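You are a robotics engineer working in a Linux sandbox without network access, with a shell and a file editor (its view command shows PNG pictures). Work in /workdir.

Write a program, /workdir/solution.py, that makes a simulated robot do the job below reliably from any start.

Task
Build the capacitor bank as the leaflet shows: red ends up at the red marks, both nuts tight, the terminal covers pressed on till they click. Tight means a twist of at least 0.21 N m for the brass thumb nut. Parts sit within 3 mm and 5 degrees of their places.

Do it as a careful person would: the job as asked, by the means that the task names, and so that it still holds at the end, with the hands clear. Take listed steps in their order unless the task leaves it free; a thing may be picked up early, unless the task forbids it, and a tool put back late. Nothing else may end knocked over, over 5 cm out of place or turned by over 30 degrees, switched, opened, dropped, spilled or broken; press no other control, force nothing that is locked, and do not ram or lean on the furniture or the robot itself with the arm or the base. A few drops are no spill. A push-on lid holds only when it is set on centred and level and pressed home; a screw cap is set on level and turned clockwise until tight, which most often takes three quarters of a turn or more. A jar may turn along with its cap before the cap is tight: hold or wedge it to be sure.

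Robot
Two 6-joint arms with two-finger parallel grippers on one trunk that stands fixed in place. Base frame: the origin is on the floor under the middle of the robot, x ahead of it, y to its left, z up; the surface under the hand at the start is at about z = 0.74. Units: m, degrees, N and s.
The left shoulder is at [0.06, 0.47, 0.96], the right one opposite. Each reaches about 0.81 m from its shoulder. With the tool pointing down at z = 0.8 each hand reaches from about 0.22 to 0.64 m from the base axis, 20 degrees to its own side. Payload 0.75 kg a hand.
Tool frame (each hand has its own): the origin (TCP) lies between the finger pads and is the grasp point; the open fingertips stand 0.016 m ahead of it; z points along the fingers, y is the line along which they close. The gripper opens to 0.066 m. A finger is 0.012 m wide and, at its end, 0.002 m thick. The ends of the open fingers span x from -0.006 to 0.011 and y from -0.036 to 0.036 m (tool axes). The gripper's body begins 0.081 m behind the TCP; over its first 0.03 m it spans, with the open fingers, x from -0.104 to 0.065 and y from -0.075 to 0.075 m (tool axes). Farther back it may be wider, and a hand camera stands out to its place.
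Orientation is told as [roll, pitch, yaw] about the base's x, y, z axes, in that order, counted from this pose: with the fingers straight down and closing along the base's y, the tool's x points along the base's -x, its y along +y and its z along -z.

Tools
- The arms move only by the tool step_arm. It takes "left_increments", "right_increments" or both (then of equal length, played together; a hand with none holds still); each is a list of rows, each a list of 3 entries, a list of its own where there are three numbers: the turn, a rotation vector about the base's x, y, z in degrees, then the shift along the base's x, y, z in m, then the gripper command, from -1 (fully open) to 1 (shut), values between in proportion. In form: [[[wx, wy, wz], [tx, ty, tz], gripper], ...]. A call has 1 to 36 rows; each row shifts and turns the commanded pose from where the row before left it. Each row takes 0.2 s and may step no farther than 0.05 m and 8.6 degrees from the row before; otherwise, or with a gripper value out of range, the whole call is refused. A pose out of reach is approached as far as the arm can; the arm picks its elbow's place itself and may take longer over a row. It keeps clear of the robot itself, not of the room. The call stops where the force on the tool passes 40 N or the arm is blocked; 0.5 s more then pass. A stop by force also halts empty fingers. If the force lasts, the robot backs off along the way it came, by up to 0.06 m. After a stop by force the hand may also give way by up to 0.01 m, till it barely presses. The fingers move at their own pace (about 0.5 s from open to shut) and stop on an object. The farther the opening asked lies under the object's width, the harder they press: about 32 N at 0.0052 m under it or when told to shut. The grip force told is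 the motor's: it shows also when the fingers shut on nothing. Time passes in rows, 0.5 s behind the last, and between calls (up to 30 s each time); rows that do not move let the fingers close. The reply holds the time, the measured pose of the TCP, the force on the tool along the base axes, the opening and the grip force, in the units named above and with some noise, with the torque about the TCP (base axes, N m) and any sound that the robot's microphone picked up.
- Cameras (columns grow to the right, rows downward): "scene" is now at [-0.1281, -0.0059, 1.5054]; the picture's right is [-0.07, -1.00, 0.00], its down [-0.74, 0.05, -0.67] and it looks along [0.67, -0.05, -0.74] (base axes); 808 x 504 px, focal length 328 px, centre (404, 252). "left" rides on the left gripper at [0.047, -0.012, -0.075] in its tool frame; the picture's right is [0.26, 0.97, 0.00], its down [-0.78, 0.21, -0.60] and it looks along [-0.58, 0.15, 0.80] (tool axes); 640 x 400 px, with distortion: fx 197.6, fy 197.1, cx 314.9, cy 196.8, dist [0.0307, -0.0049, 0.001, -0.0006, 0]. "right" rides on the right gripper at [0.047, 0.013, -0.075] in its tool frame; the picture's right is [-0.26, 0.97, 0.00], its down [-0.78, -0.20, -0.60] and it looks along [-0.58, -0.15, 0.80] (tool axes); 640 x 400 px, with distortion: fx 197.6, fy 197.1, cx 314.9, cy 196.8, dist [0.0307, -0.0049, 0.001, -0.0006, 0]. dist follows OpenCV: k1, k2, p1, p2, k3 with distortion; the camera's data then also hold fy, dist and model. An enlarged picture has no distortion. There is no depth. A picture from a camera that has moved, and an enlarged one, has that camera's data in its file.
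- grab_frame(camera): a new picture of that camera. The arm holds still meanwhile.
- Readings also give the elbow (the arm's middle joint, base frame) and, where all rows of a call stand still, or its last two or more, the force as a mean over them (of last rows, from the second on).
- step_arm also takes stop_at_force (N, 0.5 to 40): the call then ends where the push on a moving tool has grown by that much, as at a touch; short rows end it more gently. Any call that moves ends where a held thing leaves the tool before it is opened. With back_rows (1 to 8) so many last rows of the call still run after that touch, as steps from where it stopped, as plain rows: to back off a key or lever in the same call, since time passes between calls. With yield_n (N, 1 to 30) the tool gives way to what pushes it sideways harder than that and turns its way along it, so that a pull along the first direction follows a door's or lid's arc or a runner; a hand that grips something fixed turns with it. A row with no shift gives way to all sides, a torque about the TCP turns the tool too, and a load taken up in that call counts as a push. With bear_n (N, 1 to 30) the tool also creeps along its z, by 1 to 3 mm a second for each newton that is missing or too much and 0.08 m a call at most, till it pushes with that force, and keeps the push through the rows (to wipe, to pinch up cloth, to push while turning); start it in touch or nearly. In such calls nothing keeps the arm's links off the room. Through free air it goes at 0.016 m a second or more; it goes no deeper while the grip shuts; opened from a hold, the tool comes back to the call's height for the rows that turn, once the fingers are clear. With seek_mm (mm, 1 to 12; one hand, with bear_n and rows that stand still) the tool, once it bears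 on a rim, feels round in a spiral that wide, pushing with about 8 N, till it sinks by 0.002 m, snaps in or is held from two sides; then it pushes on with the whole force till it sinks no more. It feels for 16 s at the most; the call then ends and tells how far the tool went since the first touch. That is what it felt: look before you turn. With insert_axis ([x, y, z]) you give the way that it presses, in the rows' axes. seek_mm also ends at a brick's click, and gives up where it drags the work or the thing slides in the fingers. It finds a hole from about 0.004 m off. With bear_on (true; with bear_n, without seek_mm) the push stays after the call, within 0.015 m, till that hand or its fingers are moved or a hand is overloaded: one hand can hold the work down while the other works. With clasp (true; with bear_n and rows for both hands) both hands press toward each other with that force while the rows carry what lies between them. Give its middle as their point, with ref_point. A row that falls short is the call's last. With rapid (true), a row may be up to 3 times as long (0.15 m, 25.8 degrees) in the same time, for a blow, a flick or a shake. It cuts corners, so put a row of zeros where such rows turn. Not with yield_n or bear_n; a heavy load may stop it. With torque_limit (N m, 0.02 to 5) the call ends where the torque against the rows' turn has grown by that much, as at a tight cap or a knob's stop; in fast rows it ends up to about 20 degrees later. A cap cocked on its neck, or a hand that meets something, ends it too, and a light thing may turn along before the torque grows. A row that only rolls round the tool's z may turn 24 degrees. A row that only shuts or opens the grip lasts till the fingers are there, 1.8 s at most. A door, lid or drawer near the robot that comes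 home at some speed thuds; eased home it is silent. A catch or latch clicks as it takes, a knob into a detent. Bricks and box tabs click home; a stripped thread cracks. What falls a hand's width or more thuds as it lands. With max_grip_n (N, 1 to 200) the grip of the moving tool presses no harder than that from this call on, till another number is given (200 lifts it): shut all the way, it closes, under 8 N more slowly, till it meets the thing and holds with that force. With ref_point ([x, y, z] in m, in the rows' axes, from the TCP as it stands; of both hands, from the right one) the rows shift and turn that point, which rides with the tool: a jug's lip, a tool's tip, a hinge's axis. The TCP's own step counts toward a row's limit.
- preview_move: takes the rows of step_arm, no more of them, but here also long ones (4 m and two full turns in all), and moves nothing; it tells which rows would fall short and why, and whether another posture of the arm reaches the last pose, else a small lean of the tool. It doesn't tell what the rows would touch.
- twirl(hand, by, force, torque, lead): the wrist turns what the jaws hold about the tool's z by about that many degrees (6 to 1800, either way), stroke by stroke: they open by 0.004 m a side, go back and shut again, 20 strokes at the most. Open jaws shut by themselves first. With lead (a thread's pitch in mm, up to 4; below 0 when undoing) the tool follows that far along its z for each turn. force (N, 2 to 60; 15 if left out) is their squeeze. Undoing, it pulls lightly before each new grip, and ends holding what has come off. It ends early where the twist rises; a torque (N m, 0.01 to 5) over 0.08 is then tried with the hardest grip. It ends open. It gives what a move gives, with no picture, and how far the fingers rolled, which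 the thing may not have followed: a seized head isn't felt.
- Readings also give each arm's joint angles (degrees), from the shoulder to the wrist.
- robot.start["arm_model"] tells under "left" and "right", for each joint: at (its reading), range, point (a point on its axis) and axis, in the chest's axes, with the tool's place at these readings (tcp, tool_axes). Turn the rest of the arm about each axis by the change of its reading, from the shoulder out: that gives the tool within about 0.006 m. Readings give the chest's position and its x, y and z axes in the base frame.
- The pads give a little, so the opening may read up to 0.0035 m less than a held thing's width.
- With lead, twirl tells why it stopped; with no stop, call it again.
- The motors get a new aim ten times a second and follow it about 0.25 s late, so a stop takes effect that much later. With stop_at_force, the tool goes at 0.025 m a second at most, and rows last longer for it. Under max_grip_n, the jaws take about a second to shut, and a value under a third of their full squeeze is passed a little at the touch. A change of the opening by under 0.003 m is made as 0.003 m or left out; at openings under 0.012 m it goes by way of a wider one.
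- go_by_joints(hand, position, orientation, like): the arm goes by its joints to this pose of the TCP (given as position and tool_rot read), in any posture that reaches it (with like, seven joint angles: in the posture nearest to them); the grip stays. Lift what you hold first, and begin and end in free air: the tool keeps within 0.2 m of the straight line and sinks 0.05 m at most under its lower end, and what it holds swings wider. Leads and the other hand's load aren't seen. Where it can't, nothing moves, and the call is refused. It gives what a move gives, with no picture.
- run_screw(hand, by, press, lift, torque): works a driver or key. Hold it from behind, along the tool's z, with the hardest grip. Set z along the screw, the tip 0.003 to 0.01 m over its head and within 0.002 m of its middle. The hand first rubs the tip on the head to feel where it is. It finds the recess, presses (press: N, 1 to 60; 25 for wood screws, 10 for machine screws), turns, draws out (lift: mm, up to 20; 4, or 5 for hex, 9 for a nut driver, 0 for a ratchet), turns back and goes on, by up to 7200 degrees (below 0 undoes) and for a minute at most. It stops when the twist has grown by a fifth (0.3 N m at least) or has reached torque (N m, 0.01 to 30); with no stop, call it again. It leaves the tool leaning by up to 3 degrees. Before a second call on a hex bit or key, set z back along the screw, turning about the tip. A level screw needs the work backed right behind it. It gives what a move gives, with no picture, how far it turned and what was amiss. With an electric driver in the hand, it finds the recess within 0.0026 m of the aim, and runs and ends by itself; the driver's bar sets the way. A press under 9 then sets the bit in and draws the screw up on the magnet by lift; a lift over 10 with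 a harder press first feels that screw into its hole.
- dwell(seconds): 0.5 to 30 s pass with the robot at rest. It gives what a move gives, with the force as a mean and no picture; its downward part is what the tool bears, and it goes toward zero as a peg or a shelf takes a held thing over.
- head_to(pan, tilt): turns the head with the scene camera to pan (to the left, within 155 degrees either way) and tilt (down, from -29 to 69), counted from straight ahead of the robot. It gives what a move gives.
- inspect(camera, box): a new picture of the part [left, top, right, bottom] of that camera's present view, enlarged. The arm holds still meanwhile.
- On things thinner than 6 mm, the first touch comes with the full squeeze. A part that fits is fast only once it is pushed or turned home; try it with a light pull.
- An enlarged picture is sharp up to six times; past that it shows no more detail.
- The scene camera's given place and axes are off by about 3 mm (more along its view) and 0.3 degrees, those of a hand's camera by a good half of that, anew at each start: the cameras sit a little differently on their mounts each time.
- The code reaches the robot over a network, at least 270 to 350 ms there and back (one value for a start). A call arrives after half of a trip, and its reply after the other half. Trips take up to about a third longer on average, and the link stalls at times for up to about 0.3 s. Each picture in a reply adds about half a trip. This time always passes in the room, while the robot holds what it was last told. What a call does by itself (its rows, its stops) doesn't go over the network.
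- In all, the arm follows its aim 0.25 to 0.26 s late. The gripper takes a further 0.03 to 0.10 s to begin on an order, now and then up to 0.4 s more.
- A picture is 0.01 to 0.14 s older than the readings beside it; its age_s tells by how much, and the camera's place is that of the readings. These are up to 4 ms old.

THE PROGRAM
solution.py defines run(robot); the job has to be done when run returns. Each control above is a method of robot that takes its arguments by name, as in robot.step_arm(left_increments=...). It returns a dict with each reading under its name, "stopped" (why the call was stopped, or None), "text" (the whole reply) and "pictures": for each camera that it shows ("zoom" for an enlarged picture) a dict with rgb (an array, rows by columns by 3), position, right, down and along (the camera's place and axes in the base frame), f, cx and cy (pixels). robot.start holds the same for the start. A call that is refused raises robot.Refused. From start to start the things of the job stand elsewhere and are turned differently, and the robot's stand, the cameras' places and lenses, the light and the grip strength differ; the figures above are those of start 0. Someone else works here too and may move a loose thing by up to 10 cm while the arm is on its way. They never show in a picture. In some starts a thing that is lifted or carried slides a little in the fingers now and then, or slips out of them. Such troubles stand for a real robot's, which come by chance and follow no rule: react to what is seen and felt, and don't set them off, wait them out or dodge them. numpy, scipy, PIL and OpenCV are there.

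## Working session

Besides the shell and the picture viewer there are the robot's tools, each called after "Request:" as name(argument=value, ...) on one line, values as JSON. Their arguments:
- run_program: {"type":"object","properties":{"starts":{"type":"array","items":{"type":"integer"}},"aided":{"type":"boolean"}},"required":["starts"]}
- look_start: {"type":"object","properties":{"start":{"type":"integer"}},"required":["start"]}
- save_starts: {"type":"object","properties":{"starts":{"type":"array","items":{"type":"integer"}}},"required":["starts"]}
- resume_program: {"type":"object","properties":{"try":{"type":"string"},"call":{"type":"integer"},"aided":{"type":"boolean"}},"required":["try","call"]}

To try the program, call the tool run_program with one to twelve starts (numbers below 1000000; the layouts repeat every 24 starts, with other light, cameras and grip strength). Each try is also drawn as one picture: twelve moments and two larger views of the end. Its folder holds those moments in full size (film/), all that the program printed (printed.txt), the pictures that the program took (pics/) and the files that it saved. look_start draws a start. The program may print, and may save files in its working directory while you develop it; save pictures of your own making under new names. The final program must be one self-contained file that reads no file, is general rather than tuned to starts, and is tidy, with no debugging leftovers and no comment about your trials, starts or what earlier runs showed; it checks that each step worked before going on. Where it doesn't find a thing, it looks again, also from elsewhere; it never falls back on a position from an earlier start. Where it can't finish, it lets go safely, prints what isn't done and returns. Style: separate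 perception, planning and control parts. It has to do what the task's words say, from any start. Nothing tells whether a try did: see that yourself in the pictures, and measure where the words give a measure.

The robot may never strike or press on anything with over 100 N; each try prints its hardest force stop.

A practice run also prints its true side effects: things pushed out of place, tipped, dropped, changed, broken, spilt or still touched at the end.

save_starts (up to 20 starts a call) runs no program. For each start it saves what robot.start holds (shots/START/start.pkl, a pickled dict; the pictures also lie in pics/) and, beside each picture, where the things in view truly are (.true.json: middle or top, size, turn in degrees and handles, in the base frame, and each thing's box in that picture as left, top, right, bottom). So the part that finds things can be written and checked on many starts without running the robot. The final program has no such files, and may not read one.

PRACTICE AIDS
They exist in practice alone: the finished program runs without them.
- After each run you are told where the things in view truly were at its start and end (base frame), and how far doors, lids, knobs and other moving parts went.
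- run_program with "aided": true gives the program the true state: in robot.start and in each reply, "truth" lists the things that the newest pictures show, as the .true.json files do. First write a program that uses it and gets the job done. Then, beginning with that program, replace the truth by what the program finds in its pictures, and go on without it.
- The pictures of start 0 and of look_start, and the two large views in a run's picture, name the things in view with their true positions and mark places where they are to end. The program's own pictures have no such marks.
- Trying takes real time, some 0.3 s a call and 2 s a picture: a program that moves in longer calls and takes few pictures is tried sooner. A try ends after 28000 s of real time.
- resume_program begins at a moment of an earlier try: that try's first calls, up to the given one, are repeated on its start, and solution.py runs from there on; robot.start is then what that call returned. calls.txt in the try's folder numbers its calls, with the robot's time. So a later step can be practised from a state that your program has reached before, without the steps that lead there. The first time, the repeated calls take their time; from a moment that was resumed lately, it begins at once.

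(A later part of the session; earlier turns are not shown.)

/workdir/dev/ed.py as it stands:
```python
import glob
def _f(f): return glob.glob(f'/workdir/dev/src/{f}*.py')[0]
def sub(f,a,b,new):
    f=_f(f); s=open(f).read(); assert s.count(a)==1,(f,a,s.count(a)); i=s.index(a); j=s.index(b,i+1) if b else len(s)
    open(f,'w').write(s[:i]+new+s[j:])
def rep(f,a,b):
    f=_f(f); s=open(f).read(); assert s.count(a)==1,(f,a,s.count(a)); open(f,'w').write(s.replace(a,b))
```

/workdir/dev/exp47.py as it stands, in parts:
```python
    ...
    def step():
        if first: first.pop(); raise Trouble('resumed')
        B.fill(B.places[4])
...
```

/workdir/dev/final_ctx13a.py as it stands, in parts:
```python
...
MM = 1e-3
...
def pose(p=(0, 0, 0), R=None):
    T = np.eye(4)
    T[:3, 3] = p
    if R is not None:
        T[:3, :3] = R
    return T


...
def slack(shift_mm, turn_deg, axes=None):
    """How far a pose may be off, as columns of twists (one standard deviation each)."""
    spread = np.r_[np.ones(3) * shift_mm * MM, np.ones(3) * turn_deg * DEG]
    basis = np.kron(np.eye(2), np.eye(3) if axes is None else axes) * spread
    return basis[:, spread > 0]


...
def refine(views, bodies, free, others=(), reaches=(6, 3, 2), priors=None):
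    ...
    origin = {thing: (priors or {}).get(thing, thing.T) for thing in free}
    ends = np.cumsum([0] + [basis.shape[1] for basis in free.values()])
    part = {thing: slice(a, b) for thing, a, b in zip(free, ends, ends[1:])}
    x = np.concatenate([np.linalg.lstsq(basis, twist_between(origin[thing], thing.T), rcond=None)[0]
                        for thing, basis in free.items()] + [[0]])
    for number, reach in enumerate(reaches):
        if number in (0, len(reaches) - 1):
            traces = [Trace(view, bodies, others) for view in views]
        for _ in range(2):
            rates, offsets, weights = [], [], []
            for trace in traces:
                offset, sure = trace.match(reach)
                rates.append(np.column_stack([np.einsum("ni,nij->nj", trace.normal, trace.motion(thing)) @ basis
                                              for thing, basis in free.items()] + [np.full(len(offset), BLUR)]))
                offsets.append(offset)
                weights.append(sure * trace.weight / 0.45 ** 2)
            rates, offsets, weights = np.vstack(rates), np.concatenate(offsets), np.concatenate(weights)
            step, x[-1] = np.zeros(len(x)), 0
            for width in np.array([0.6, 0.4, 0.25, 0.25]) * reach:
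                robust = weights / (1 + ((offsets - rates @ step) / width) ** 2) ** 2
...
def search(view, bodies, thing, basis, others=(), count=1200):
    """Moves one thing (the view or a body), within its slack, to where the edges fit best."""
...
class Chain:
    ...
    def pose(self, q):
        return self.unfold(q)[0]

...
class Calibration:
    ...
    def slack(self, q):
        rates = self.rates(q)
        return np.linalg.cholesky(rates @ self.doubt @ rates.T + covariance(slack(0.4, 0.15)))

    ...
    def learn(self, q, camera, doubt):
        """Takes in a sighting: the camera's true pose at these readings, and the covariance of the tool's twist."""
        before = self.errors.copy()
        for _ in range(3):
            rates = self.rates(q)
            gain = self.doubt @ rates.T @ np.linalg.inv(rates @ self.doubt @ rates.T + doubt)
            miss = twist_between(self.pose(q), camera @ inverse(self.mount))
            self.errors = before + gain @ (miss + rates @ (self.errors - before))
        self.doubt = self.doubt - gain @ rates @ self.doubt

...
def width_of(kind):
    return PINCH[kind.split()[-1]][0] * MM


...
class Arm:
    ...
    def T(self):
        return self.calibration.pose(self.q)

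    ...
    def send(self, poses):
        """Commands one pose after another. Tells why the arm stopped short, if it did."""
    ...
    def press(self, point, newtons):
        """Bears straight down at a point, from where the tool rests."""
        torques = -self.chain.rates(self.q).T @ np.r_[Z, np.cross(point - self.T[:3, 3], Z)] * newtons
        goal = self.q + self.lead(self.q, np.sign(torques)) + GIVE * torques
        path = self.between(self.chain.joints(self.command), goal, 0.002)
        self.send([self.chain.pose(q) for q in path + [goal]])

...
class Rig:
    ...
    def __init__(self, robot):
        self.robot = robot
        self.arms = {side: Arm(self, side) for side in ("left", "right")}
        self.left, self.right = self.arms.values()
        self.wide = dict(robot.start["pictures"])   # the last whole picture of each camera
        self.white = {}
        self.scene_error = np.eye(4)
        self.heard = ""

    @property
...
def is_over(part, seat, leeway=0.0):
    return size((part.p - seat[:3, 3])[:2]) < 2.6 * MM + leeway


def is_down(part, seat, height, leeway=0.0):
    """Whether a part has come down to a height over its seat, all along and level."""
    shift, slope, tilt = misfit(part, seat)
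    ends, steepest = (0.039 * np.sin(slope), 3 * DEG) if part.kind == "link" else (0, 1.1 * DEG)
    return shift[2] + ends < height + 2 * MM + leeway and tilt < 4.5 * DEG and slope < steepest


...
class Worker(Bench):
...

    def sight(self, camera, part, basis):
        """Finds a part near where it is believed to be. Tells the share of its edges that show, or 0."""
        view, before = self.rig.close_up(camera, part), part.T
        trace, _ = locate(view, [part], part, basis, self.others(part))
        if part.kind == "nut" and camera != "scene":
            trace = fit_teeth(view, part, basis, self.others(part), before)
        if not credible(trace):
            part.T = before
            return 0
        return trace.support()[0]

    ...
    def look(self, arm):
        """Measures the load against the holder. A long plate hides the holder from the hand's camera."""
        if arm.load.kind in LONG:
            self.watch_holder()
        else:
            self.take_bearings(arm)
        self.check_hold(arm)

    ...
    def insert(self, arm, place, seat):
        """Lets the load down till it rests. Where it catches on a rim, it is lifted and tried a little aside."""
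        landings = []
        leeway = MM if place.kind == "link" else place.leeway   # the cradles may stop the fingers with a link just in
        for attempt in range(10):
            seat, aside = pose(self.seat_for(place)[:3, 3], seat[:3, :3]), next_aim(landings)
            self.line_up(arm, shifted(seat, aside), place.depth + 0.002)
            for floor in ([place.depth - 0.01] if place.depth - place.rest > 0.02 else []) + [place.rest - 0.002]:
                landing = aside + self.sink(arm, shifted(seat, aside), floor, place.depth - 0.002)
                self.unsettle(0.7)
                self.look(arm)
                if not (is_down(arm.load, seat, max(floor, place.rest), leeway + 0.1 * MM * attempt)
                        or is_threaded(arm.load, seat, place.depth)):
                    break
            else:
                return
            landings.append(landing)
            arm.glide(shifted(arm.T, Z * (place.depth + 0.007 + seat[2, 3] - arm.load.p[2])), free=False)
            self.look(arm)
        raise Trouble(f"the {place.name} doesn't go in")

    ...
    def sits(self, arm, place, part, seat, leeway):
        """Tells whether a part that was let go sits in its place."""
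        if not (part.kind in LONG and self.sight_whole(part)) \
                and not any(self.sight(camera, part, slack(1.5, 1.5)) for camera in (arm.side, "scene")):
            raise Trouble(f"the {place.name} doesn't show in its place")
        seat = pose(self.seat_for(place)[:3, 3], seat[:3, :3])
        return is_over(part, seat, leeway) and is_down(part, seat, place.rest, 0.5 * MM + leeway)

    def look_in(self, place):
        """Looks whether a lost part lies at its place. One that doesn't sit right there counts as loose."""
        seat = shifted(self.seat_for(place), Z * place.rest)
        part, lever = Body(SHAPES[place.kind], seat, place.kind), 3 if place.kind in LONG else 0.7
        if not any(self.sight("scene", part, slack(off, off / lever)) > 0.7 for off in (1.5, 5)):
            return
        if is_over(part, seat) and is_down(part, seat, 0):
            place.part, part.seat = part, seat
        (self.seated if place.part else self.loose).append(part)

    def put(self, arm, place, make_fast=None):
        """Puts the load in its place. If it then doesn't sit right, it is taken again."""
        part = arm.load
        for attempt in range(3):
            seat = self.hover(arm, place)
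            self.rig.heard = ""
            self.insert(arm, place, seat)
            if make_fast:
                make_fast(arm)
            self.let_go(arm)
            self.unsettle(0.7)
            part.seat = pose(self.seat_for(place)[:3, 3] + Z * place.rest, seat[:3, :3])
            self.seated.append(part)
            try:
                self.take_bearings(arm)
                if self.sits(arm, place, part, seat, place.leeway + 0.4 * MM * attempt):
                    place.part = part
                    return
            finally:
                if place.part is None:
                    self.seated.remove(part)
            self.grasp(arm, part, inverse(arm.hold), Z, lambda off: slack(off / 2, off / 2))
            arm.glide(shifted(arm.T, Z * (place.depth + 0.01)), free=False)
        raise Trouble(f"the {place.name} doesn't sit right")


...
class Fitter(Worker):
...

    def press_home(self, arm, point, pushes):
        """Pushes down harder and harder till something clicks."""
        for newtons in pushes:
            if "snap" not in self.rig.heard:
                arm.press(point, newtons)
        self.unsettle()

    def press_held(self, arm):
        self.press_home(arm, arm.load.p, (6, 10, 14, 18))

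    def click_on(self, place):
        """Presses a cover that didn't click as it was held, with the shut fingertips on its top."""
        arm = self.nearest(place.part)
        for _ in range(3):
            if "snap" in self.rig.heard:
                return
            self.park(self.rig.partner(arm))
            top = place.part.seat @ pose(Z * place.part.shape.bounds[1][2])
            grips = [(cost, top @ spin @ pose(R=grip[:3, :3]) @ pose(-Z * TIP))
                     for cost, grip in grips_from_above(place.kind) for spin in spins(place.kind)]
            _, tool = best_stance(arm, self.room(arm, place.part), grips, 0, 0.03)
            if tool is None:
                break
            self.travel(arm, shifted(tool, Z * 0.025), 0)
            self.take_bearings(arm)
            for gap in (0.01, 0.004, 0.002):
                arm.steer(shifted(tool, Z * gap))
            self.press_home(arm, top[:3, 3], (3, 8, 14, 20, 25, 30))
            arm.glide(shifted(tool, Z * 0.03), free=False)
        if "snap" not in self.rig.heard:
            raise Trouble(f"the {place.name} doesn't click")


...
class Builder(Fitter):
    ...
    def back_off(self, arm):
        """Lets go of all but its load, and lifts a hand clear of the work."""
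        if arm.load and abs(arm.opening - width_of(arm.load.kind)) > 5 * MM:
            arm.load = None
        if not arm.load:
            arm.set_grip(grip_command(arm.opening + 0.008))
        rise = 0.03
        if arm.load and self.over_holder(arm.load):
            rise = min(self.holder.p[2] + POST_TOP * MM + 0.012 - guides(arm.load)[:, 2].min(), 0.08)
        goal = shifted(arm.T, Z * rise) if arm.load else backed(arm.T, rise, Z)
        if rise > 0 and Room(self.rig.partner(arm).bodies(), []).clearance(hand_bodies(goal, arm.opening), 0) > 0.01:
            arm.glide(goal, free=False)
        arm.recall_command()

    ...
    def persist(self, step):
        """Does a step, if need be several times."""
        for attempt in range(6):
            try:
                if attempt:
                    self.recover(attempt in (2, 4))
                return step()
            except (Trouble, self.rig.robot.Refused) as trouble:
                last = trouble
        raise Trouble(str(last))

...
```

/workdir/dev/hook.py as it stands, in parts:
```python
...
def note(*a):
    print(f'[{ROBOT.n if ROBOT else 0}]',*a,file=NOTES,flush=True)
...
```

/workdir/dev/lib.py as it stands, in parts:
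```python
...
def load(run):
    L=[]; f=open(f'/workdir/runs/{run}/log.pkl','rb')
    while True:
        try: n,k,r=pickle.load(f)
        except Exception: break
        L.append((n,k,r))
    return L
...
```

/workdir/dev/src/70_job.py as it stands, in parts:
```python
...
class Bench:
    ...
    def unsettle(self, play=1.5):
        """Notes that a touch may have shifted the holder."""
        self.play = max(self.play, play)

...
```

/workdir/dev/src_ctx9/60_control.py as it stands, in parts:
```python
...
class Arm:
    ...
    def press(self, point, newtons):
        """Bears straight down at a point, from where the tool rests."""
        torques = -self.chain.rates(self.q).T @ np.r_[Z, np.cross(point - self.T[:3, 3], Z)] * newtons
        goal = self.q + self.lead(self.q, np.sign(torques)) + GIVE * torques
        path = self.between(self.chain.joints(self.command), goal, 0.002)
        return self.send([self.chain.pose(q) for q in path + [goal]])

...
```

```bash
cd /workdir/dev; cat st.py | head -40; ls ../runs/051_start104 | head -30; cat ../runs/*/notes.txt | grep -o "heard: [a-z ,]*" | sort | uniq -c; for r in ../runs/051_* ; do echo $(basename $r) $(awk '/=====/{s=$3" "$4} /heard/{print s}' $r/notes.txt | tr '\n' ';'); done
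```

```text
import sys,glob,re
for d in sorted(glob.glob(f'/workdir/runs/{sys.argv[1]}_start*'),key=lambda d:int(d.split('start')[1])):
    L=open(d+'/notes.txt').read().split('\n'); cur=None; rows=[]
    for l in L:
        m=re.search(r'===== (.*) t=(\d+) real=(\d+)',l)
        if m and m[1]!='trouble' and 'down' not in m[1]:
            cur=dict(name=m[1],aims=0,tr=0,seat='',t=m[2],real=m[3],nb=0); rows.append(cur)
        elif cur:
            if '] aim ' in l: cur['aims']+=1
            if 'TROUBLE' in l: cur['tr']+=1
            if 'NO BEAR' in l: cur['nb']+=1
            if 'seated at' in l:
                v=[float(x) for x in re.findall(r'-?\d+\.?\d*',l.split('seated at')[1])]
                if cur['name'].startswith('nut'): v[2]-=8
                if (v[0]**2+v[1]**2)**.5>1.6 or abs(v[2])>1.2 or v[3]>2: cur['seat']+=str([round(x,1) for x in v])
    print(d.split('/')[-1],'last',rows[-1]['name'],'t',rows[-1]['t'],'real',rows[-1]['real'],'|','; '.join(f"{r['name']}:"+(f" {r['aims']} aims" if r['aims']>1 else '')+(f" {r['tr']} TROUBLE" if r['tr'] else '')+(f" {r['nb']} nb" if r['nb'] else '')+r['seat'] for r in rows if r['aims']>1 or r['tr'] or r['seat'] or r['nb']))
c0014_bearings.pkl
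c0016_bearings.pkl
c0018_bearings.pkl
c0020_bearings.pkl
c0023_bearings.pkl
c0025_bearings.pkl
c0028_bearings.pkl
c0030_bearings.pkl
c0032_bearings.pkl
c0034_bearings.pkl
c0037_bearings.pkl
c0039_bearings.pkl
c0041_bearings.pkl
c0049_bearings.pkl
c0052_bearings.pkl
c0053_link.pkl
c0055_link.pkl
c0061_link.pkl
c0063_bearings.pkl
c0064_link.pkl
c0066_bearings.pkl
c0067_link.pkl
c0075_bearings.pkl
c0076_link.pkl
c0078_bearings.pkl
c0079_link.pkl
c0091_bearings.pkl
c0092_link.pkl
c0097_bearings.pkl
c0098_link.pkl
     76 heard: snap
      1 heard: thud
051_start100 red cover;black cover;
051_start102 red cover;black cover;
051_start103 red cover;black cover;
051_start104 red cover;
051_start106 red cover;black cover;
051_start112 red cover;black cover;
051_start116 red cover;black cover;
051_start118 red cover;black cover;
051_start119 red cover;black cover;
051_start97 red cover;black cover;
051_start98 red cover;black cover;
051_start99 red cover;black cover;
```

```bash
cd /workdir/dev; cat > /tmp/e14a.py <<'EOF'
from ed import *
rep('75', '''    def sight(self, camera, part, basis):''', '''    def has_clicked(self, part):
        """Whether a cover was heard to click in this step. It is then fast on its terminal and mustn't be pulled at."""
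        return part.kind.endswith("cover") and "snap" in self.rig.heard

    def sight(self, camera, part, basis):''')
rep('75', '''                self.unsettle(0.7)
                self.look(arm)
                note("held at"''', '''                self.unsettle(0.7)
                if self.has_clicked(arm.load):
                    return
                self.look(arm)
                note("held at"''')
rep('75', '''        if not any(self.sight("scene", part, slack(off, off / lever)) > 0.7 for off in (1.5, 5)):
            return
        if is_over(part, seat) and is_down(part, seat, 0):
            place.part, part.seat = part, seat
        (self.seated if place.part else self.loose).append(part)
''', '''        seen = any(self.sight("scene", part, slack(off, off / lever)) > 0.7 for off in (1.5, 5))
        if self.has_clicked(part) or seen and is_over(part, seat) and is_down(part, seat, 0):
            place.part, part.seat = part, seat
            self.seated.append(part)
        elif seen:
            self.loose.append(part)
''')
rep('75', '''            self.rig.heard = ""
''', '')
rep('75', '''                if self.sits(arm, place, part, seat, place.leeway + 0.4 * MM * attempt):''',
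 '''                if self.has_clicked(part) or self.sits(arm, place, part, seat, place.leeway + 0.4 * MM * attempt):''')
rep('77', '''    def press_home(self, arm, point, pushes):
        """Pushes down harder and harder till something clicks."""
        for newtons in pushes:
            if "snap" not in self.rig.heard:
                arm.press(point, newtons)
                note("press", newtons, arm.force, arm.T[:3, 3] * 1e3)  #DEV
        self.unsettle()

    def press_held(self, arm):
        self.press_home(arm, arm.load.p, (6, 10, 14, 18))
''', '''    def press_home(self, arm, cover, point, pushes):
        """Pushes down on a cover harder and harder, till it clicks or the arm is stopped."""
        for newtons in pushes:
            if self.has_clicked(cover) or arm.press(point, newtons):
                break
            note("press", newtons, arm.force, arm.T[:3, 3] * 1e3)  #DEV
        self.unsettle()

    def press_held(self, arm):
        self.press_home(arm, arm.load, arm.load.p, (6, 10, 14, 18))
''')
rep('77', '''        for _ in range(3):
            if "snap" in self.rig.heard:
                return
''', '''        for _ in range(2):
            if self.has_clicked(place.part):
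                return
''')
rep('77', '''self.press_home(arm, top[:3, 3], (3, 8, 14, 20, 25, 30))''', '''self.press_home(arm, place.part, top[:3, 3], (3, 8, 12, 16, 20, 25, 30))''')
rep('77', '''        if "snap" not in self.rig.heard:
            raise''', '''        if not self.has_clicked(place.part):
            raise''')
rep('60', '''        """Bears straight down at a point, from where the tool rests."""''', '''        """Bears straight down at a point, from where the tool rests. Tells why the arm was stopped, if it was."""''')
rep('60', '''        self.send([self.chain.pose(q) for q in path + [goal]])''', '''        return self.send([self.chain.pose(q) for q in path + [goal]])''')
rep('60', '''        self.heard = ""
''', '''        self.heard = ""   # the sounds since the present step began
''')
rep('80', '''        if arm.load and abs(arm.opening - width_of(arm.load.kind)) > 5 * MM:
            arm.load = None''', '''        if arm.load and (self.has_clicked(arm.load) or abs(arm.opening - width_of(arm.load.kind)) > 5 * MM):
            arm.load = None''')
rep('80', '''        """Does a step, if need be several times."""
''', '''        """Does a step, if need be several times."""
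        self.rig.heard = ""
''')
EOF
PYTHONPATH=. python3 /tmp/e14a.py; grep -n "heard" src/*; cat build.sh; cat exp49.py; cat hook.py | head -90; cat full.py
```

```text
src/60_control.py:202:        self.heard = ""   # the sounds since the present step began
src/60_control.py:214:        self.heard += reply.get("heard", "")
src/75_work.py:38:        """Whether a cover was heard to click in this step. It is then fast on its terminal and mustn't be pulled at."""
src/75_work.py:39:        return part.kind.endswith("cover") and "snap" in self.rig.heard
src/80_main.py:91:        self.rig.heard = ""
#!/bin/bash
# build.sh EXPERIMENT.py : development build;  build.sh : final build
cd /workdir/dev
python3 - "$@" <<'P'
import sys,glob
s='\n\n'.join(open(f).read().rstrip()+'\n' for f in sorted(glob.glob('src/*.py')))
if len(sys.argv)>1:
    s+='\n\n'+open('hook.py').read()+'\n'+'\n'.join(open(f).read() for f in sys.argv[1:])
else:
    s=''.join(l for l in s.splitlines(True) if '#DEV' not in l)
compile(s,'solution.py','exec')
open('/workdir/solution.py','w').write(s)
P
def job(robot):
    B=restore('/workdir/runs/045_start76/state_247.pkl')
    B.rig.call('dwell',seconds=0.5)
    for a in B.rig.arms.values(): a.recall_command(); a.anchor()
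    arm=B.rig.left; cell=B.places[3].part
    T=tool_pose(cell.p+(0,-0.006,0.026+TIP),-Z,Y)
    B.travel(arm,shifted(T,Z*0.05),WIDEST); B.take_bearings(arm)
    arm.glide(T); arm.steer(T)
    arm.glide(shifted(T,-Y*0.06),free=False); arm.glide(shifted(T,(0,-0.06,0.04)),free=False)
    B.park(arm); B.rig.close_up('scene',B.holder)
    for name,step in B.steps()[5:6]:
        checkpoint(B,name); B.persist(step)
    note('===== END',f't={ROBOT.t:.0f} real={time.time()-ROBOT.t0:.0f}')
# ---------------- development harness (never in the final program) ----------------
import pickle, time, traceback, sys, base64, zlib
np.set_printoptions(precision=2,suppress=True,linewidth=200)
class Logged:
    def __init__(s,robot):
        s.robot=robot; s.start=robot.start; s.Refused=robot.Refused; s.n=0; s.f=open('log.pkl','wb'); s.t0=time.time(); s.t=0
        pickle.dump(('start',{},robot.start),s.f)
    def __getattr__(s,name):
        if name.startswith('__'): raise AttributeError(name)
        def call(**k):
            s.n+=1
            w=time.time(); r=getattr(s.robot,name)(**k); s.t=r.get('t',s.t)
            rr=dict(r,real=time.time()-w)
            if rr.get('pictures'): rr['pictures']={c:{**p,'rgb':cv2.imencode('.jpg',p['rgb'],[1,97,cv2.IMWRITE_JPEG_SAMPLING_FACTOR,cv2.IMWRITE_JPEG_SAMPLING_FACTOR_444])[1]} for c,p in rr['pictures'].items()}
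            pickle.dump((name,k,rr),s.f); s.f.flush()
            extra=[l for l in r.get('text','').split('\n') if not l.startswith(('left_','right_','chest','head pan','t:','taken','left joints','right joints','stops so far')) and l.strip()] if name not in('grab_frame','inspect') else []
            if extra or r.get('stopped'): note('  !',name,r.get('stopped'),extra)
            return r
        return call
ROBOT=None; NOTES=open('notes.txt','w')
def note(*a):
    print(f'[{ROBOT.n if ROBOT else 0}]',*a,file=NOTES,flush=True)
def tw(t): return np.round(np.r_[t[:3]*1e3,t[3:]/DEG],1)
def overlay(tr,name,crop=False):
    v=tr.view; im=(255*np.clip(v.rgb,0,1)[:,:,::-1]**0.8).astype(np.uint8).copy()
    if len(tr.rows):
        off,sure=tr.match(2.5)
        for p,n,a,s in zip(tr.pixels,tr.normal,off,sure):
            c=(0,255,0) if s>0.2 and abs(a)<1.2 else (255,0,255); t=n[::-1]*(1,-1)*1.5
            cv2.line(im,tuple(np.round((p-t)*8).astype(int).tolist()),tuple(np.round((p+t)*8).astype(int).tolist()),c,1,cv2.LINE_AA,3)
    cv2.imwrite(f'o{ROBOT.n:04d}_{name}.jpg',im)

RESUME=None
def _ids(robot):
    d={('shape',k):v for k,v in SHAPES.items()}; d.update({('f',k):v for k,v in FINGERS.items()})
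    d.update({('g',k):v for k,v in globals().items() if isinstance(v,(type,Shape)) and k[0].isupper()}); d['robot',0]=robot
    return d
def checkpoint(obj,label):
    back={id(v):k for k,v in _ids(ROBOT).items()}
    class P(pickle.Pickler):
        def persistent_id(s,o): return back.get(id(o))
    with open(f'state_{ROBOT.n}.pkl','wb') as f: P(f).dump((ROBOT.n,obj))
    note('=====',label,f't={ROBOT.t:.0f} real={time.time()-ROBOT.t0:.0f}')
def case(name,view,*args):
    back={id(v):k for k,v in _ids(ROBOT).items()}
    class P(pickle.Pickler):
        def persistent_id(s,o): return back.get(id(o))
    rgb=view.rgb; view.rgb=cv2.imencode('.jpg',np.clip(rgb*200,0,255).round().astype(np.uint8),[1,98,cv2.IMWRITE_JPEG_SAMPLING_FACTOR,cv2.IMWRITE_JPEG_SAMPLING_FACTOR_444])[1]
    with open(f'c{ROBOT.n:04d}_{name}.pkl','wb') as f: P(f).dump((view,)+args)
    view.rgb=rgb
def restore(path):
    d=_ids(ROBOT)
    class U(pickle.Unpickler):
        def persistent_load(s,k): return d[tuple(k)]
    ROBOT.n,obj=U(open(path,'rb')).load()
    obj.rig.left.aside=1; obj.rig.right.aside=-1; obj.missed=getattr(obj,'missed',None); obj.first=obj.number
    for p in obj.places: p.twists=getattr(p,'twists',[]); p.leeway=0.0
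    return obj

def renew(B):
    old=B.places; B.places=leaflet()
    for a,b in zip(old,B.places): b.part=a.part
def run(robot):
    global ROBOT; ROBOT=robot=Logged(robot)
    try: job(robot)
    except Exception: note(traceback.format_exc())
def job(robot):
    B=Builder(robot); B.build(); note('===== END',f't={ROBOT.t:.0f} real={time.time()-ROBOT.t0:.0f}')
```

```bash
cd /workdir/dev; ./build.sh; wc ../solution.py; sed -n 1,420p ../solution.py
```

```text
  2670  16771 132887 ../solution.py
"""Builds the capacitor bank of the leaflet with two arms.

The file has five parts: geometry, the shapes of the parts, perception, planning and control.
Lengths are in metres and angles in radians, except in the shape tables, which are in millimetres.
"""
import functools
import itertools

import cv2
import numpy as np
from scipy.spatial import ConvexHull
from scipy.spatial.transform import Rotation

cv2.setNumThreads(1)

# ======================================================================================
# Geometry
# ======================================================================================

MM = 1e-3
DEG = np.pi / 180
X, Y, Z = np.eye(3)


def unit(v):
    v = np.asarray(v, float)
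    return v / np.maximum(np.linalg.norm(v, axis=-1, keepdims=True), 1e-12)


def size(v):
    return float(np.linalg.norm(v))


def turn(rotvec):
    return Rotation.from_rotvec(rotvec).as_matrix()


def rotvec(R):
    return Rotation.from_matrix(R).as_rotvec()


def swing(a, b):
    """The least rotation that takes direction a to direction b."""
    axis = np.cross(a, b)
    if size(axis) < 1e-9:
        axis = np.cross(a, X if abs(unit(a)[0]) < 0.9 else Y) * 1e-9
    return turn(unit(axis) * np.arctan2(size(axis), np.dot(a, b)))


def angle(a, b):
    return float(np.arctan2(size(np.cross(a, b)), np.dot(a, b)))


def pose(p=(0, 0, 0), R=None):
    T = np.eye(4)
    T[:3, 3] = p
    if R is not None:
        T[:3, :3] = R
    return T


def inverse(T):
    return pose(-T[:3, :3].T @ T[:3, 3], T[:3, :3].T)


def carry(T, points):
    return np.asarray(points) @ T[:3, :3].T + T[:3, 3]


def shifted(T, shift):
    return pose(T[:3, 3] + shift, T[:3, :3])


def turned(T, R, pivot):
    return pose(pivot + R @ (T[:3, 3] - pivot), R @ T[:3, :3])


def nudged(T, twist):
    """T after a twist: a shift, then a rotation vector about T's origin, both in base axes."""
    return pose(T[:3, 3] + twist[:3], turn(twist[3:]) @ T[:3, :3])


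def twist_between(A, B):
    return np.r_[B[:3, 3] - A[:3, 3], rotvec(B[:3, :3] @ A[:3, :3].T)]


def slack(shift_mm, turn_deg, axes=None):
    """How far a pose may be off, as columns of twists (one standard deviation each)."""
    spread = np.r_[np.ones(3) * shift_mm * MM, np.ones(3) * turn_deg * DEG]
    basis = np.kron(np.eye(2), np.eye(3) if axes is None else axes) * spread
    return basis[:, spread > 0]


def covariance(basis):
    return basis @ basis.T


# ======================================================================================
# Shapes of the parts (millimetres)
# ======================================================================================

# The colour qualities by which an edge is told from its background.
PALE, DARK, RED, BLUE, GREEN, BRASS, STEEL, PLAIN = range(8)   # a plain edge shows only from close by
NONE = -1
TELLING = [BLUE, RED, GREEN, BRASS, DARK, STEEL, PALE, NONE]   # of two tints that meet, the earlier tells more


class Drum:
    """An upright solid cylinder."""

    def __init__(self, x, y, radius, low, high):
        self.centre = np.array([x, y]) * MM
        self.radius, self.low, self.high = radius * MM, low * MM, high * MM

    def blocks(self, start, ray):
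        flat, run = start[:, :2] - self.centre, ray[:, :2]
        a, b = (run * run).sum(1) + 1e-15, (flat * run).sum(1)
        root = b * b - a * ((flat * flat).sum(1) - self.radius ** 2)
        half = np.sqrt(np.maximum(root, 0))
        rise = np.where(np.abs(ray[:, 2]) < 1e-9, 1e-9, ray[:, 2])
        ends = (np.array([[self.low], [self.high]]) - start[:, 2]) / rise
        enter = np.maximum(np.maximum((-b - half) / a, ends.min(0)), 0)
        leave = np.minimum(np.minimum((-b + half) / a, ends.max(0)), 1)
        return (root > 0) & (enter < leave)

    def distance(self, points):
        side = np.linalg.norm(points[..., :2] - self.centre, axis=-1) - self.radius
        end = np.maximum(self.low - points[..., 2], points[..., 2] - self.high)
        return np.hypot(np.maximum(side, 0), np.maximum(end, 0)) + np.minimum(np.maximum(side, end), 0)

    def surface(self, step):
        heights = np.linspace(self.low, self.high, int((self.high - self.low) / step) + 2)
        rings = [(self.radius, z) for z in heights]
        rings += [(r, z) for r in np.arange(0, self.radius, step) for z in heights[[0, -1]]]
        return np.array([(*(self.centre + r * np.array([np.cos(a), np.sin(a)])), z)
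                         for r, z in rings for a in np.arange(0, 2 * np.pi, step / max(r, step))])


class Hull:
    """A convex solid, which may have upright round holes (x, y, radius)."""

    def __init__(self, corners, holes=(), margin=0.0):
        self.corners = np.array(corners, float) * MM
        self.planes = np.unique(ConvexHull(self.corners).equations.round(7), axis=0)
        self.planes[:, 3] -= margin * MM
        self.holes = np.array(holes, float).reshape(-1, 3) * MM

    def blocks(self, start, ray):
        height = start @ self.planes[:, :3].T + self.planes[:, 3]
        rate = ray @ self.planes[:, :3].T
        at = -height / np.where(np.abs(rate) < 1e-12, 1e-12, rate)
        enter = np.where(rate <= -1e-12, at, 0).max(1).clip(0)
        leave = np.where(rate > -1e-12, at, 1).min(1).clip(None, 1)
        hit = enter < leave
        for x, y, radius in self.holes:
            ends = [start[:, :2] + t[:, None] * ray[:, :2] - (x, y) for t in (enter, leave)]
            hit &= np.linalg.norm(ends, axis=2).max(0) > radius
        return hit

    def distance(self, points):
        return (points @ self.planes[:, :3].T + self.planes[:, 3]).max(-1)

    def surface(self, step):
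        points = [self.corners]
        for triangle in self.corners[ConvexHull(self.corners).simplices]:
            count = int(size(np.ptp(triangle, axis=0)) / step * 1.5) + 1
            points.append(np.array([(i, j, count - i - j) for i in range(count + 1) for j in range(count + 1 - i)])
                          @ triangle / count)
        points = np.vstack(points)
        return points[np.unique(np.round(points / step), axis=0, return_index=True)[1]]


def box(xs, ys, zs, holes=(), margin=0.0):
    return Hull(list(itertools.product(xs, ys, zs)), holes, margin)


def rectangle(x, y, half_x, half_y, corner=0.0, step=3.0):
    """Samples of an outline: places, outward normals and lengths."""
    rows = []
    for normal in np.array([[1.0, 0], [0, 1], [-1, 0], [0, -1]]):
        along = np.array([-normal[1], normal[0]])
        out, half = (half_x, half_y - corner) if normal[0] else (half_y, half_x - corner)
        count = max(1, round(2 * half / step))
        for s in (np.arange(count) + 0.5) / count * 2 - 1:
            rows.append([*((x, y) + normal * out + along * s * half), *normal, 2 * half / count])
        if corner:
            slant = unit(normal + along)
            rows.append([*((x, y) + normal * (out - corner) + along * half + slant * corner), *slant, corner])
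    return np.array(rows)


def circle(x, y, radius, step=3.0, hole=False):
    count = max(16, round(2 * np.pi * radius / step))
    around = np.arange(count) * 2 * np.pi / count
    radial = np.c_[np.cos(around), np.sin(around)]
    return np.c_[(x, y) + radius * radial, -radial if hole else radial, np.full(count, 2 * np.pi * radius / count)]


class Shape:
    """The edges, round flanks and solids of a part, in its own frame."""

    def __init__(self):
        self.edges = np.zeros((0, 22))
        self.flanks = []
        self.solids = []

    def probes(self):
        """Points all over the surface, the closer the smaller the solid."""
        return np.vstack([solid.surface(0.006 if len(self.edges) else 0.012) for solid in self.solids])

    def bounds(self):
        return self.probes.min(0), self.probes.max(0)

    def distance(self, points):
        return np.min([solid.distance(points) for solid in self.solids], 0)

    def add_edge(self, outline, z, first, second, crease=NONE):
        """An edge between two faces, each given as (normal, way into the face, tint).

        The directions are (outward, upward) pairs. Where both faces show, the first has more of the crease's tint.
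        """
        count = len(outline)
        out = np.c_[outline[:, 2:4], np.zeros(count)]
        directions = [d[0] * out + d[1] * Z for face in (first, second) for d in face[:2]]
        rows = np.c_[outline[:, :2] * MM, np.full(count, z * MM), np.cross(Z, out), np.hstack(directions),
                     np.tile([first[2], second[2], crease], (count, 1)), outline[:, 4] * MM]
        self.edges = np.vstack([self.edges, rows])

    def add_paint(self, outline, z, tint):
        self.add_edge(outline, z, ((0, 1), (-1, 0), tint), ((0, 1), (1, 0), NONE), tint)

    def add_plate(self, half_x, half_y, corner, low, high, tint, holes=(), step=3.0, crease=PALE, foot=None):
        foot = tint if foot is None else foot
        for outline in [rectangle(0, 0, half_x, half_y, corner, step)] + [circle(*h, step, True) for h in holes]:
            self.add_edge(outline, high, ((0, 1), (-1, 0), tint), ((1, 0), (0, -1), foot), crease)
            self.add_edge(outline, low, ((0, -1), (-1, 0), tint), ((1, 0), (0, 1), foot))
        self.solids.append(box((-half_x, half_x), (-half_y, half_y), (low, high), holes))
        return self

    def add_lathe(self, profile, y=0.0, step=3.0):
        """A round body. The profile runs upward as (radius, z, tint of the face that begins there)."""
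        faces = []
        for (r0, z0, tint), (r1, z1, _) in zip(profile, profile[1:]):
            run = unit([r1 - r0, z1 - z0])
            faces.append(((run[1], -run[0]), run, tint))
            if z1 > z0:
                self.solids.append(Drum(0, y, min(r0, r1), z0, z1))
            if r0 == r1 and z1 - z0 > 2.5 and tint != NONE:
                self.flanks.append((y * MM, r0 * MM, z0 * MM, z1 * MM, tint, step * MM))
        for (radius, z, _), below, above in zip(profile[1:], faces, faces[1:]):
            pair = sorted([(below[0], -below[1], below[2]), above], key=lambda face: TELLING.index(face[2]))
            crease = pair[0][2] if pair[0][2] != pair[1][2] or pair[0][2] == NONE else PLAIN
            self.add_edge(circle(0, y, radius, step), z, *pair, crease)
        return self

    def outline(self, eye):
        """The edges that face a camera at eye: places, tangents, ways into the part, tints and lengths."""
        e = self.edges
        sight = unit(eye - e[:, :3])
        first, second = (e[:, 6:9] * sight).sum(1), (e[:, 12:15] * sight).sum(1)
        tint = np.where(first > 0, np.where(second > 0, e[:, 20], e[:, 18]), np.where(second > 0, e[:, 19], NONE))
        lift = unit(e[:, 6:9] + e[:, 12:15])
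        flatter = np.where((first > second)[:, None], e[:, 9:12], -e[:, 15:18])
        inward = np.where((np.minimum(first, second) > 0)[:, None], flatter, -lift)
        rows = [np.c_[e[:, :6], inward, lift, tint, e[:, 21]][tint != NONE]]
        for y, radius, low, high, tint, step in self.flanks:
            away = eye[:2] - (0, y)
            if size(away) > radius * 1.05:
                count = max(2, round((high - low) / step))
                for side in (-1, 1):
                    around = np.arctan2(away[1], away[0]) + side * np.arccos(radius / size(away))
                    out = np.array([np.cos(around), np.sin(around), 0])
                    row = np.tile(np.r_[radius * out + y * Y, Z, -out, out, tint, (high - low) / count], (count, 1))
                    row[:, 2] = low + (np.arange(count) + 0.5) / count * (high - low)
                    rows.append(row)
        return np.vstack(rows)


# The holder's frame: origin on its floor, y along the row of cells toward the red end, z up.
SLOTS = [130 - 52 * k for k in range(6)]
POSTS = (184, -184)
POST_TOP = 118


def holder_shape():
    shape = Shape().add_plate(37.2, 204.3, 5, -14, 0, DARK, step=8, crease=NONE, foot=NONE)
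    for side in (-1, 1):
        for y in POSTS:
            shape.add_paint(rectangle(25 * side, y, 8.2, 16.2), 0, RED if y > 0 else PALE)
        for y in SLOTS[0::2]:
            long, short = rectangle(33 * side, y, 1.4, 8.2, step=2), rectangle(33 * side, y, 4.5, 1.4, step=1.5)
            shape.add_paint(long[np.abs(long[:, 1] - y) > 2.5], 0, RED)
            shape.add_paint(short[np.abs(short[:, 0] - 33 * side) > 2.5], 0, RED)
        for y in SLOTS[1::2]:
            shape.add_paint(rectangle(33 * side, y, 1.4, 8.2, step=2), 0, PALE)
        shape.solids += [box((21 * side, 28 * side), (y - 11, y + 11), (0, 15)) for y in SLOTS]
    for y in POSTS:
        shape.add_lathe([(9, 0, DARK), (9, 64, DARK), (4, 64, STEEL), (4, POST_TOP - 1.5, STEEL),
                         (3, POST_TOP, STEEL), (0, POST_TOP, NONE)], y)
    return shape


def cell_shape():
    """Origin in the middle, z toward the red end."""
    return Shape().add_lathe([
        (0, -44.5, STEEL), (4.8, -44.5, STEEL), (6, -43.3, STEEL), (6, -40, STEEL), (13, -40, STEEL), (13, -38, STEEL),
        (21, -38, STEEL), (23, -36, STEEL), (23, -26, BLUE), (23, 26, RED), (23, 36, RED), (21, 38, RED),
        (13, 38, STEEL), (13, 40, STEEL), (6, 40, STEEL), (6, 43.3, STEEL), (4.8, 44.5, STEEL), (0, 44.5, NONE)])


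def terminal_shape(tint):
    return Shape().add_lathe([(0, 0, BRASS), (14, 0, BRASS), (14, 4.5, BRASS), (13.5, 5, BRASS), (9, 5, tint),
                              (9, 15.5, tint), (7.4, 17.5, tint), (4, 17.5, BRASS), (4, 31.5, BRASS),
                              (3, 33, BRASS), (0, 33, NONE)], step=2)


def knurl_shape():
    """The nut as it shows from close by, with its 24 teeth."""
    shape, around = Shape(), np.arange(49) * np.pi / 24
    corners = np.where(np.arange(49) % 2, 13.3, 14)[:, None] * np.c_[np.cos(around), np.sin(around)]
    runs = np.diff(corners, axis=0)
    teeth = np.c_[corners[:-1] + runs / 2, unit(runs[:, ::-1] * (1, -1)), np.linalg.norm(runs, axis=1)]
    bore, hub = circle(0, 0, 4.3, 2, hole=True), circle(0, 0, 8, 2)
    for outline, z, up, tint in ((teeth, 13, 1, BRASS), (teeth, 4, -1, BRASS), (hub, 0, -1, BRASS),
                                 (bore, 13, 1, PLAIN), (bore, 0, -1, PLAIN)):
        shape.add_edge(outline, z, ((0, up), (-1, 0), tint), ((1, 0), (0, -up), tint), PLAIN)
    shape.solids = [Drum(0, 0, 13.3, 4, 13), Drum(0, 0, 8, 0, 4)]
    return shape


def cover_shape(tint):
    profile = [(0, 0, tint), (10, 0, tint), (10, 17, tint), (8.75, 20.8, tint), (0, 20.8, NONE)]
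    shape = Shape().add_lathe(profile, step=2)
    shape.add_edge(circle(0, 0, 4, 2, hole=True), 0, ((0, -1), (-1, 0), PLAIN), ((1, 0), (0, 1), NONE), PLAIN)
    return shape


def finger_shape(side):
    """One finger in the tool's frame, with the hand shut."""
    shape = Shape()
    blade = [(6, 0, 18), (-6, 0, 18), (6, 2.5, 18), (-6, 2.5, 18), (18, 7, -36), (22, 19.5, -38), (-33, 10, -54),
             (-33, 26, -54), (20, 8, -59), (20, 26, -59)]
    knuckle = [(x, y, z) for x, z in [(18, -36), (24, -42), (26, -51), (23, -57), (0, -57)] for y in (8, 26)]
    root = itertools.product((-23, 21), (8, 26), (-57, -90))
    shape.solids = [Hull(np.array(list(corners)) * (1, side, 1), margin=1.0) for corners in (blade, knuckle, root)]
    return shape


def blocks(*solids):
    """A shape without edges: it only hides things and stands in the way."""
    shape = Shape()
    shape.solids = list(solids)
    return shape


POST_HOLES = [(0, y, 4.7) for y in POSTS]
SHAPES = {
    "holder": holder_shape(),
    "cell": cell_shape(),
    "link": Shape().add_plate(11.9, 39, 3, -2.5, 2.5, STEEL, [(0, 26, 6.8), (0, -26, 6.8)], crease=STEEL, foot=NONE),
    "spacer": Shape().add_plate(29, 198, 4, -3, 3, PALE, [(0, y, 23.7) for y in SLOTS] + POST_HOLES, 5, foot=NONE),
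    "bar": Shape().add_plate(17, 198, 4, -5, 5, GREEN, [(0, 130, 10.5), (0, -130, 10.5)] + POST_HOLES, 5),
    "red terminal": terminal_shape(RED),
    "white terminal": terminal_shape(STEEL),
    "nut": Shape().add_lathe([(0, 0, NONE), (8, 0, NONE), (8, 4, NONE), (13.6, 4, BRASS), (13.6, 13, BRASS),
                              (4.3, 13, STEEL), (0, 13, NONE)], step=2),
    "red cover": cover_shape(RED),
    "black cover": cover_shape(DARK),
}
KNURL = knurl_shape()
FINGERS = {side: finger_shape(side) for side in (-1, 1)}
HAND = blocks(box((-104, 65), (-75, 75), (-111, -81)), box((-60, 45), (-40, 40), (-230, -111)),
              box((38, 65), (-25, 25), (-81, -64)))
LIMB = blocks(box((-32, 32), (-32, 32), (-25, 325)))
# The robot's own deck in the base frame, and the leaflet on its stand as it lies from the holder.
DECK = blocks(box((-400, 185), (-700, 700), (700, 835)))
LEAFLET = blocks(Hull([(x, y, z) for x, z in [(211, -14), (355, 256), (355, -14)] for y in (-212, 212)]))


# ======================================================================================
# Perception: fitting shapes to pictures
# ======================================================================================

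class Body:
    """A thing with a shape and a believed pose in the base frame."""

    def __init__(self, shape, T, kind=""):
        self.shape, self.T, self.kind = shape, T, kind

    @property
    def p(self):
        return self.T[:3, 3]

    @property
    def axis(self):
        return self.T[:3, 2]


def tints(rgb):
    """The colour qualities of white-balanced pixels (0 to 1), in the order of their numbers."""
    r, g, b = rgb[..., 0], rgb[..., 1], rgb[..., 2]
    warm = np.minimum(r, g)
    low, high = np.minimum(warm, b), np.maximum(np.maximum(r, g), b)
    scale = 1 / (high + 0.06)
    pale = 0.45 * np.log(low + 0.04)
    return np.stack([pale, -0.45 * np.log(high + 0.04),
                     np.maximum((r - np.maximum(g, b)) * scale - 0.15, 0),
                     np.maximum((b - np.maximum(r, g)) * scale, 0),
                     np.maximum((g - np.maximum(r, b)) * scale, 0) * 2,
                     np.maximum((warm - b - 2 * np.maximum(g - r, 0)) * scale, 0) * 1.2,
                     pale, 0 * pale], -1)


def greyness(rgb):
    """1 for pixels without colour, 0 for those with a clear one."""
    return np.clip((0.42 - np.ptp(rgb, axis=-1) / (rgb.max(-1) + 0.1)) / 0.14, 0, 1)
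```

```bash
cd /workdir/dev; python3 - <<'EOF'
import ast,re,builtins,collections
s=open('/workdir/solution.py').read(); t=ast.parse(s)
print('long',[i+1 for i,l in enumerate(s.split('\n')) if len(l)>120])
print('leftovers',re.findall(r'.*\b(?:note|case|overlay|checkpoint|tw|open|pickle|truth)\(.*|.*#DEV.*',s))
print('comments with trial words',[l for l in s.split('\n') if re.search(r'\b(start \d|trial|earlier run|debug|TODO)',l,re.I)])
defs=[n.name for n in ast.walk(t) if isinstance(n,(ast.FunctionDef,ast.ClassDef))]
tops=[x.id for n in t.body if isinstance(n,ast.Assign) for tg in n.targets for x in ast.walk(tg) if isinstance(x,ast.Name)]
words=collections.Counter(re.findall(r'[A-Za-z_]\w*',s))
print('unused',[d for d in set(defs+tops) if words[d]<2 and not d.startswith('__')])
# undefined globals
import symtable
st=symtable.symtable(s,'s','exec'); top={x.get_name() for x in st.get_symbols() if x.is_assigned() or x.is_imported() or x.is_namespace()}
def walk(tb):
    for x in tb.get_symbols():
        if x.is_global() and x.is_referenced() and x.get_name() not in top and not hasattr(builtins,x.get_name()): print('undefined',x.get_name(),tb.get_name())
    if tb.get_type()=='function':
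        for x in tb.get_symbols():
            if x.is_local() and x.is_assigned() and not x.is_referenced() and x.get_name()!='_' and not any(x.get_name() in [y.get_name() for y in c.get_symbols()] for c in tb.get_children()): print('unused local',x.get_name(),tb.get_name())
    for c in tb.get_children(): walk(c)
walk(st)
EOF
diff final_ctx13a.py ../solution.py; cp ../solution.py final_ctx14a.py; df -h /workdir | tail -1
```

```text
long []
leftovers []
comments with trial words []
unused []
unused local x blocks
unused local y blocks
unused local spread refine
unused local spokes guesses
unused local keys guesses
unused local raised plan_route
unused local low guides
unused local high guides
unused local held genexpr
unused local back plan_drawing
unused local wrist recall_command
unused local points close_up
1603c1603
<         """Bears straight down at a point, from where the tool rests."""
---
>         """Bears straight down at a point, from where the tool rests. Tells why the arm was stopped, if it was."""
1607c1607
<         self.send([self.chain.pose(q) for q in path + [goal]])
---
>         return self.send([self.chain.pose(q) for q in path + [goal]])
1635c1635
<         self.heard = ""
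---
>         self.heard = ""   # the sounds since the present step began
1954a1955,1958
>     def has_clicked(self, part):
>         """Whether a cover was heard to click in this step. It is then fast on its terminal and mustn't be pulled at."""
>         return part.kind.endswith("cover") and "snap" in self.rig.heard
> 
2296a2301,2302
>                 if self.has_clicked(arm.load):
>                     return
2332,2334c2338,2339
<         if not any(self.sight("scene", part, slack(off, off / lever)) > 0.7 for off in (1.5, 5)):
<             return
<         if is_over(part, seat) and is_down(part, seat, 0):
---
>         seen = any(self.sight("scene", part, slack(off, off / lever)) > 0.7 for off in (1.5, 5))
>         if self.has_clicked(part) or seen and is_over(part, seat) and is_down(part, seat, 0):
2336c2341,2343
<         (self.seated if place.part else self.loose).append(part)
---
>             self.seated.append(part)
>         elif seen:
>             self.loose.append(part)
2343d2349
<             self.rig.heard = ""
2353c2359
<                 if self.sits(arm, place, part, seat, place.leeway + 0.4 * MM * attempt):
---
>                 if self.has_clicked(part) or self.sits(arm, place, part, seat, place.leeway + 0.4 * MM * attempt):
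2508,2509c2514,2515
<     def press_home(self, arm, point, pushes):
<         """Pushes down harder and harder till something clicks."""
---
>     def press_home(self, arm, cover, point, pushes):
>         """Pushes down on a cover harder and harder, till it clicks or the arm is stopped."""
2511,2512c2517,2518
<             if "snap" not in self.rig.heard:
<                 arm.press(point, newtons)
---
>             if self.has_clicked(cover) or arm.press(point, newtons):
>                 break
2516c2522
<         self.press_home(arm, arm.load.p, (6, 10, 14, 18))
---
>         self.press_home(arm, arm.load, arm.load.p, (6, 10, 14, 18))
2521,2522c2527,2528
<         for _ in range(3):
<             if "snap" in self.rig.heard:
---
>         for _ in range(2):
>             if self.has_clicked(place.part):
2535c2541
<             self.press_home(arm, top[:3, 3], (3, 8, 14, 20, 25, 30))
---
>             self.press_home(arm, place.part, top[:3, 3], (3, 8, 12, 16, 20, 25, 30))
2537c2543
<         if "snap" not in self.rig.heard:
---
>         if not self.has_clicked(place.part):
2604c2610
<         if arm.load and abs(arm.opening - width_of(arm.load.kind)) > 5 * MM:
---
>         if arm.load and (self.has_clicked(arm.load) or abs(arm.opening - width_of(arm.load.kind)) > 5 * MM):
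2630a2637
>         self.rig.heard = ""
/dev/vda        252G   24G   59G  29% /
```

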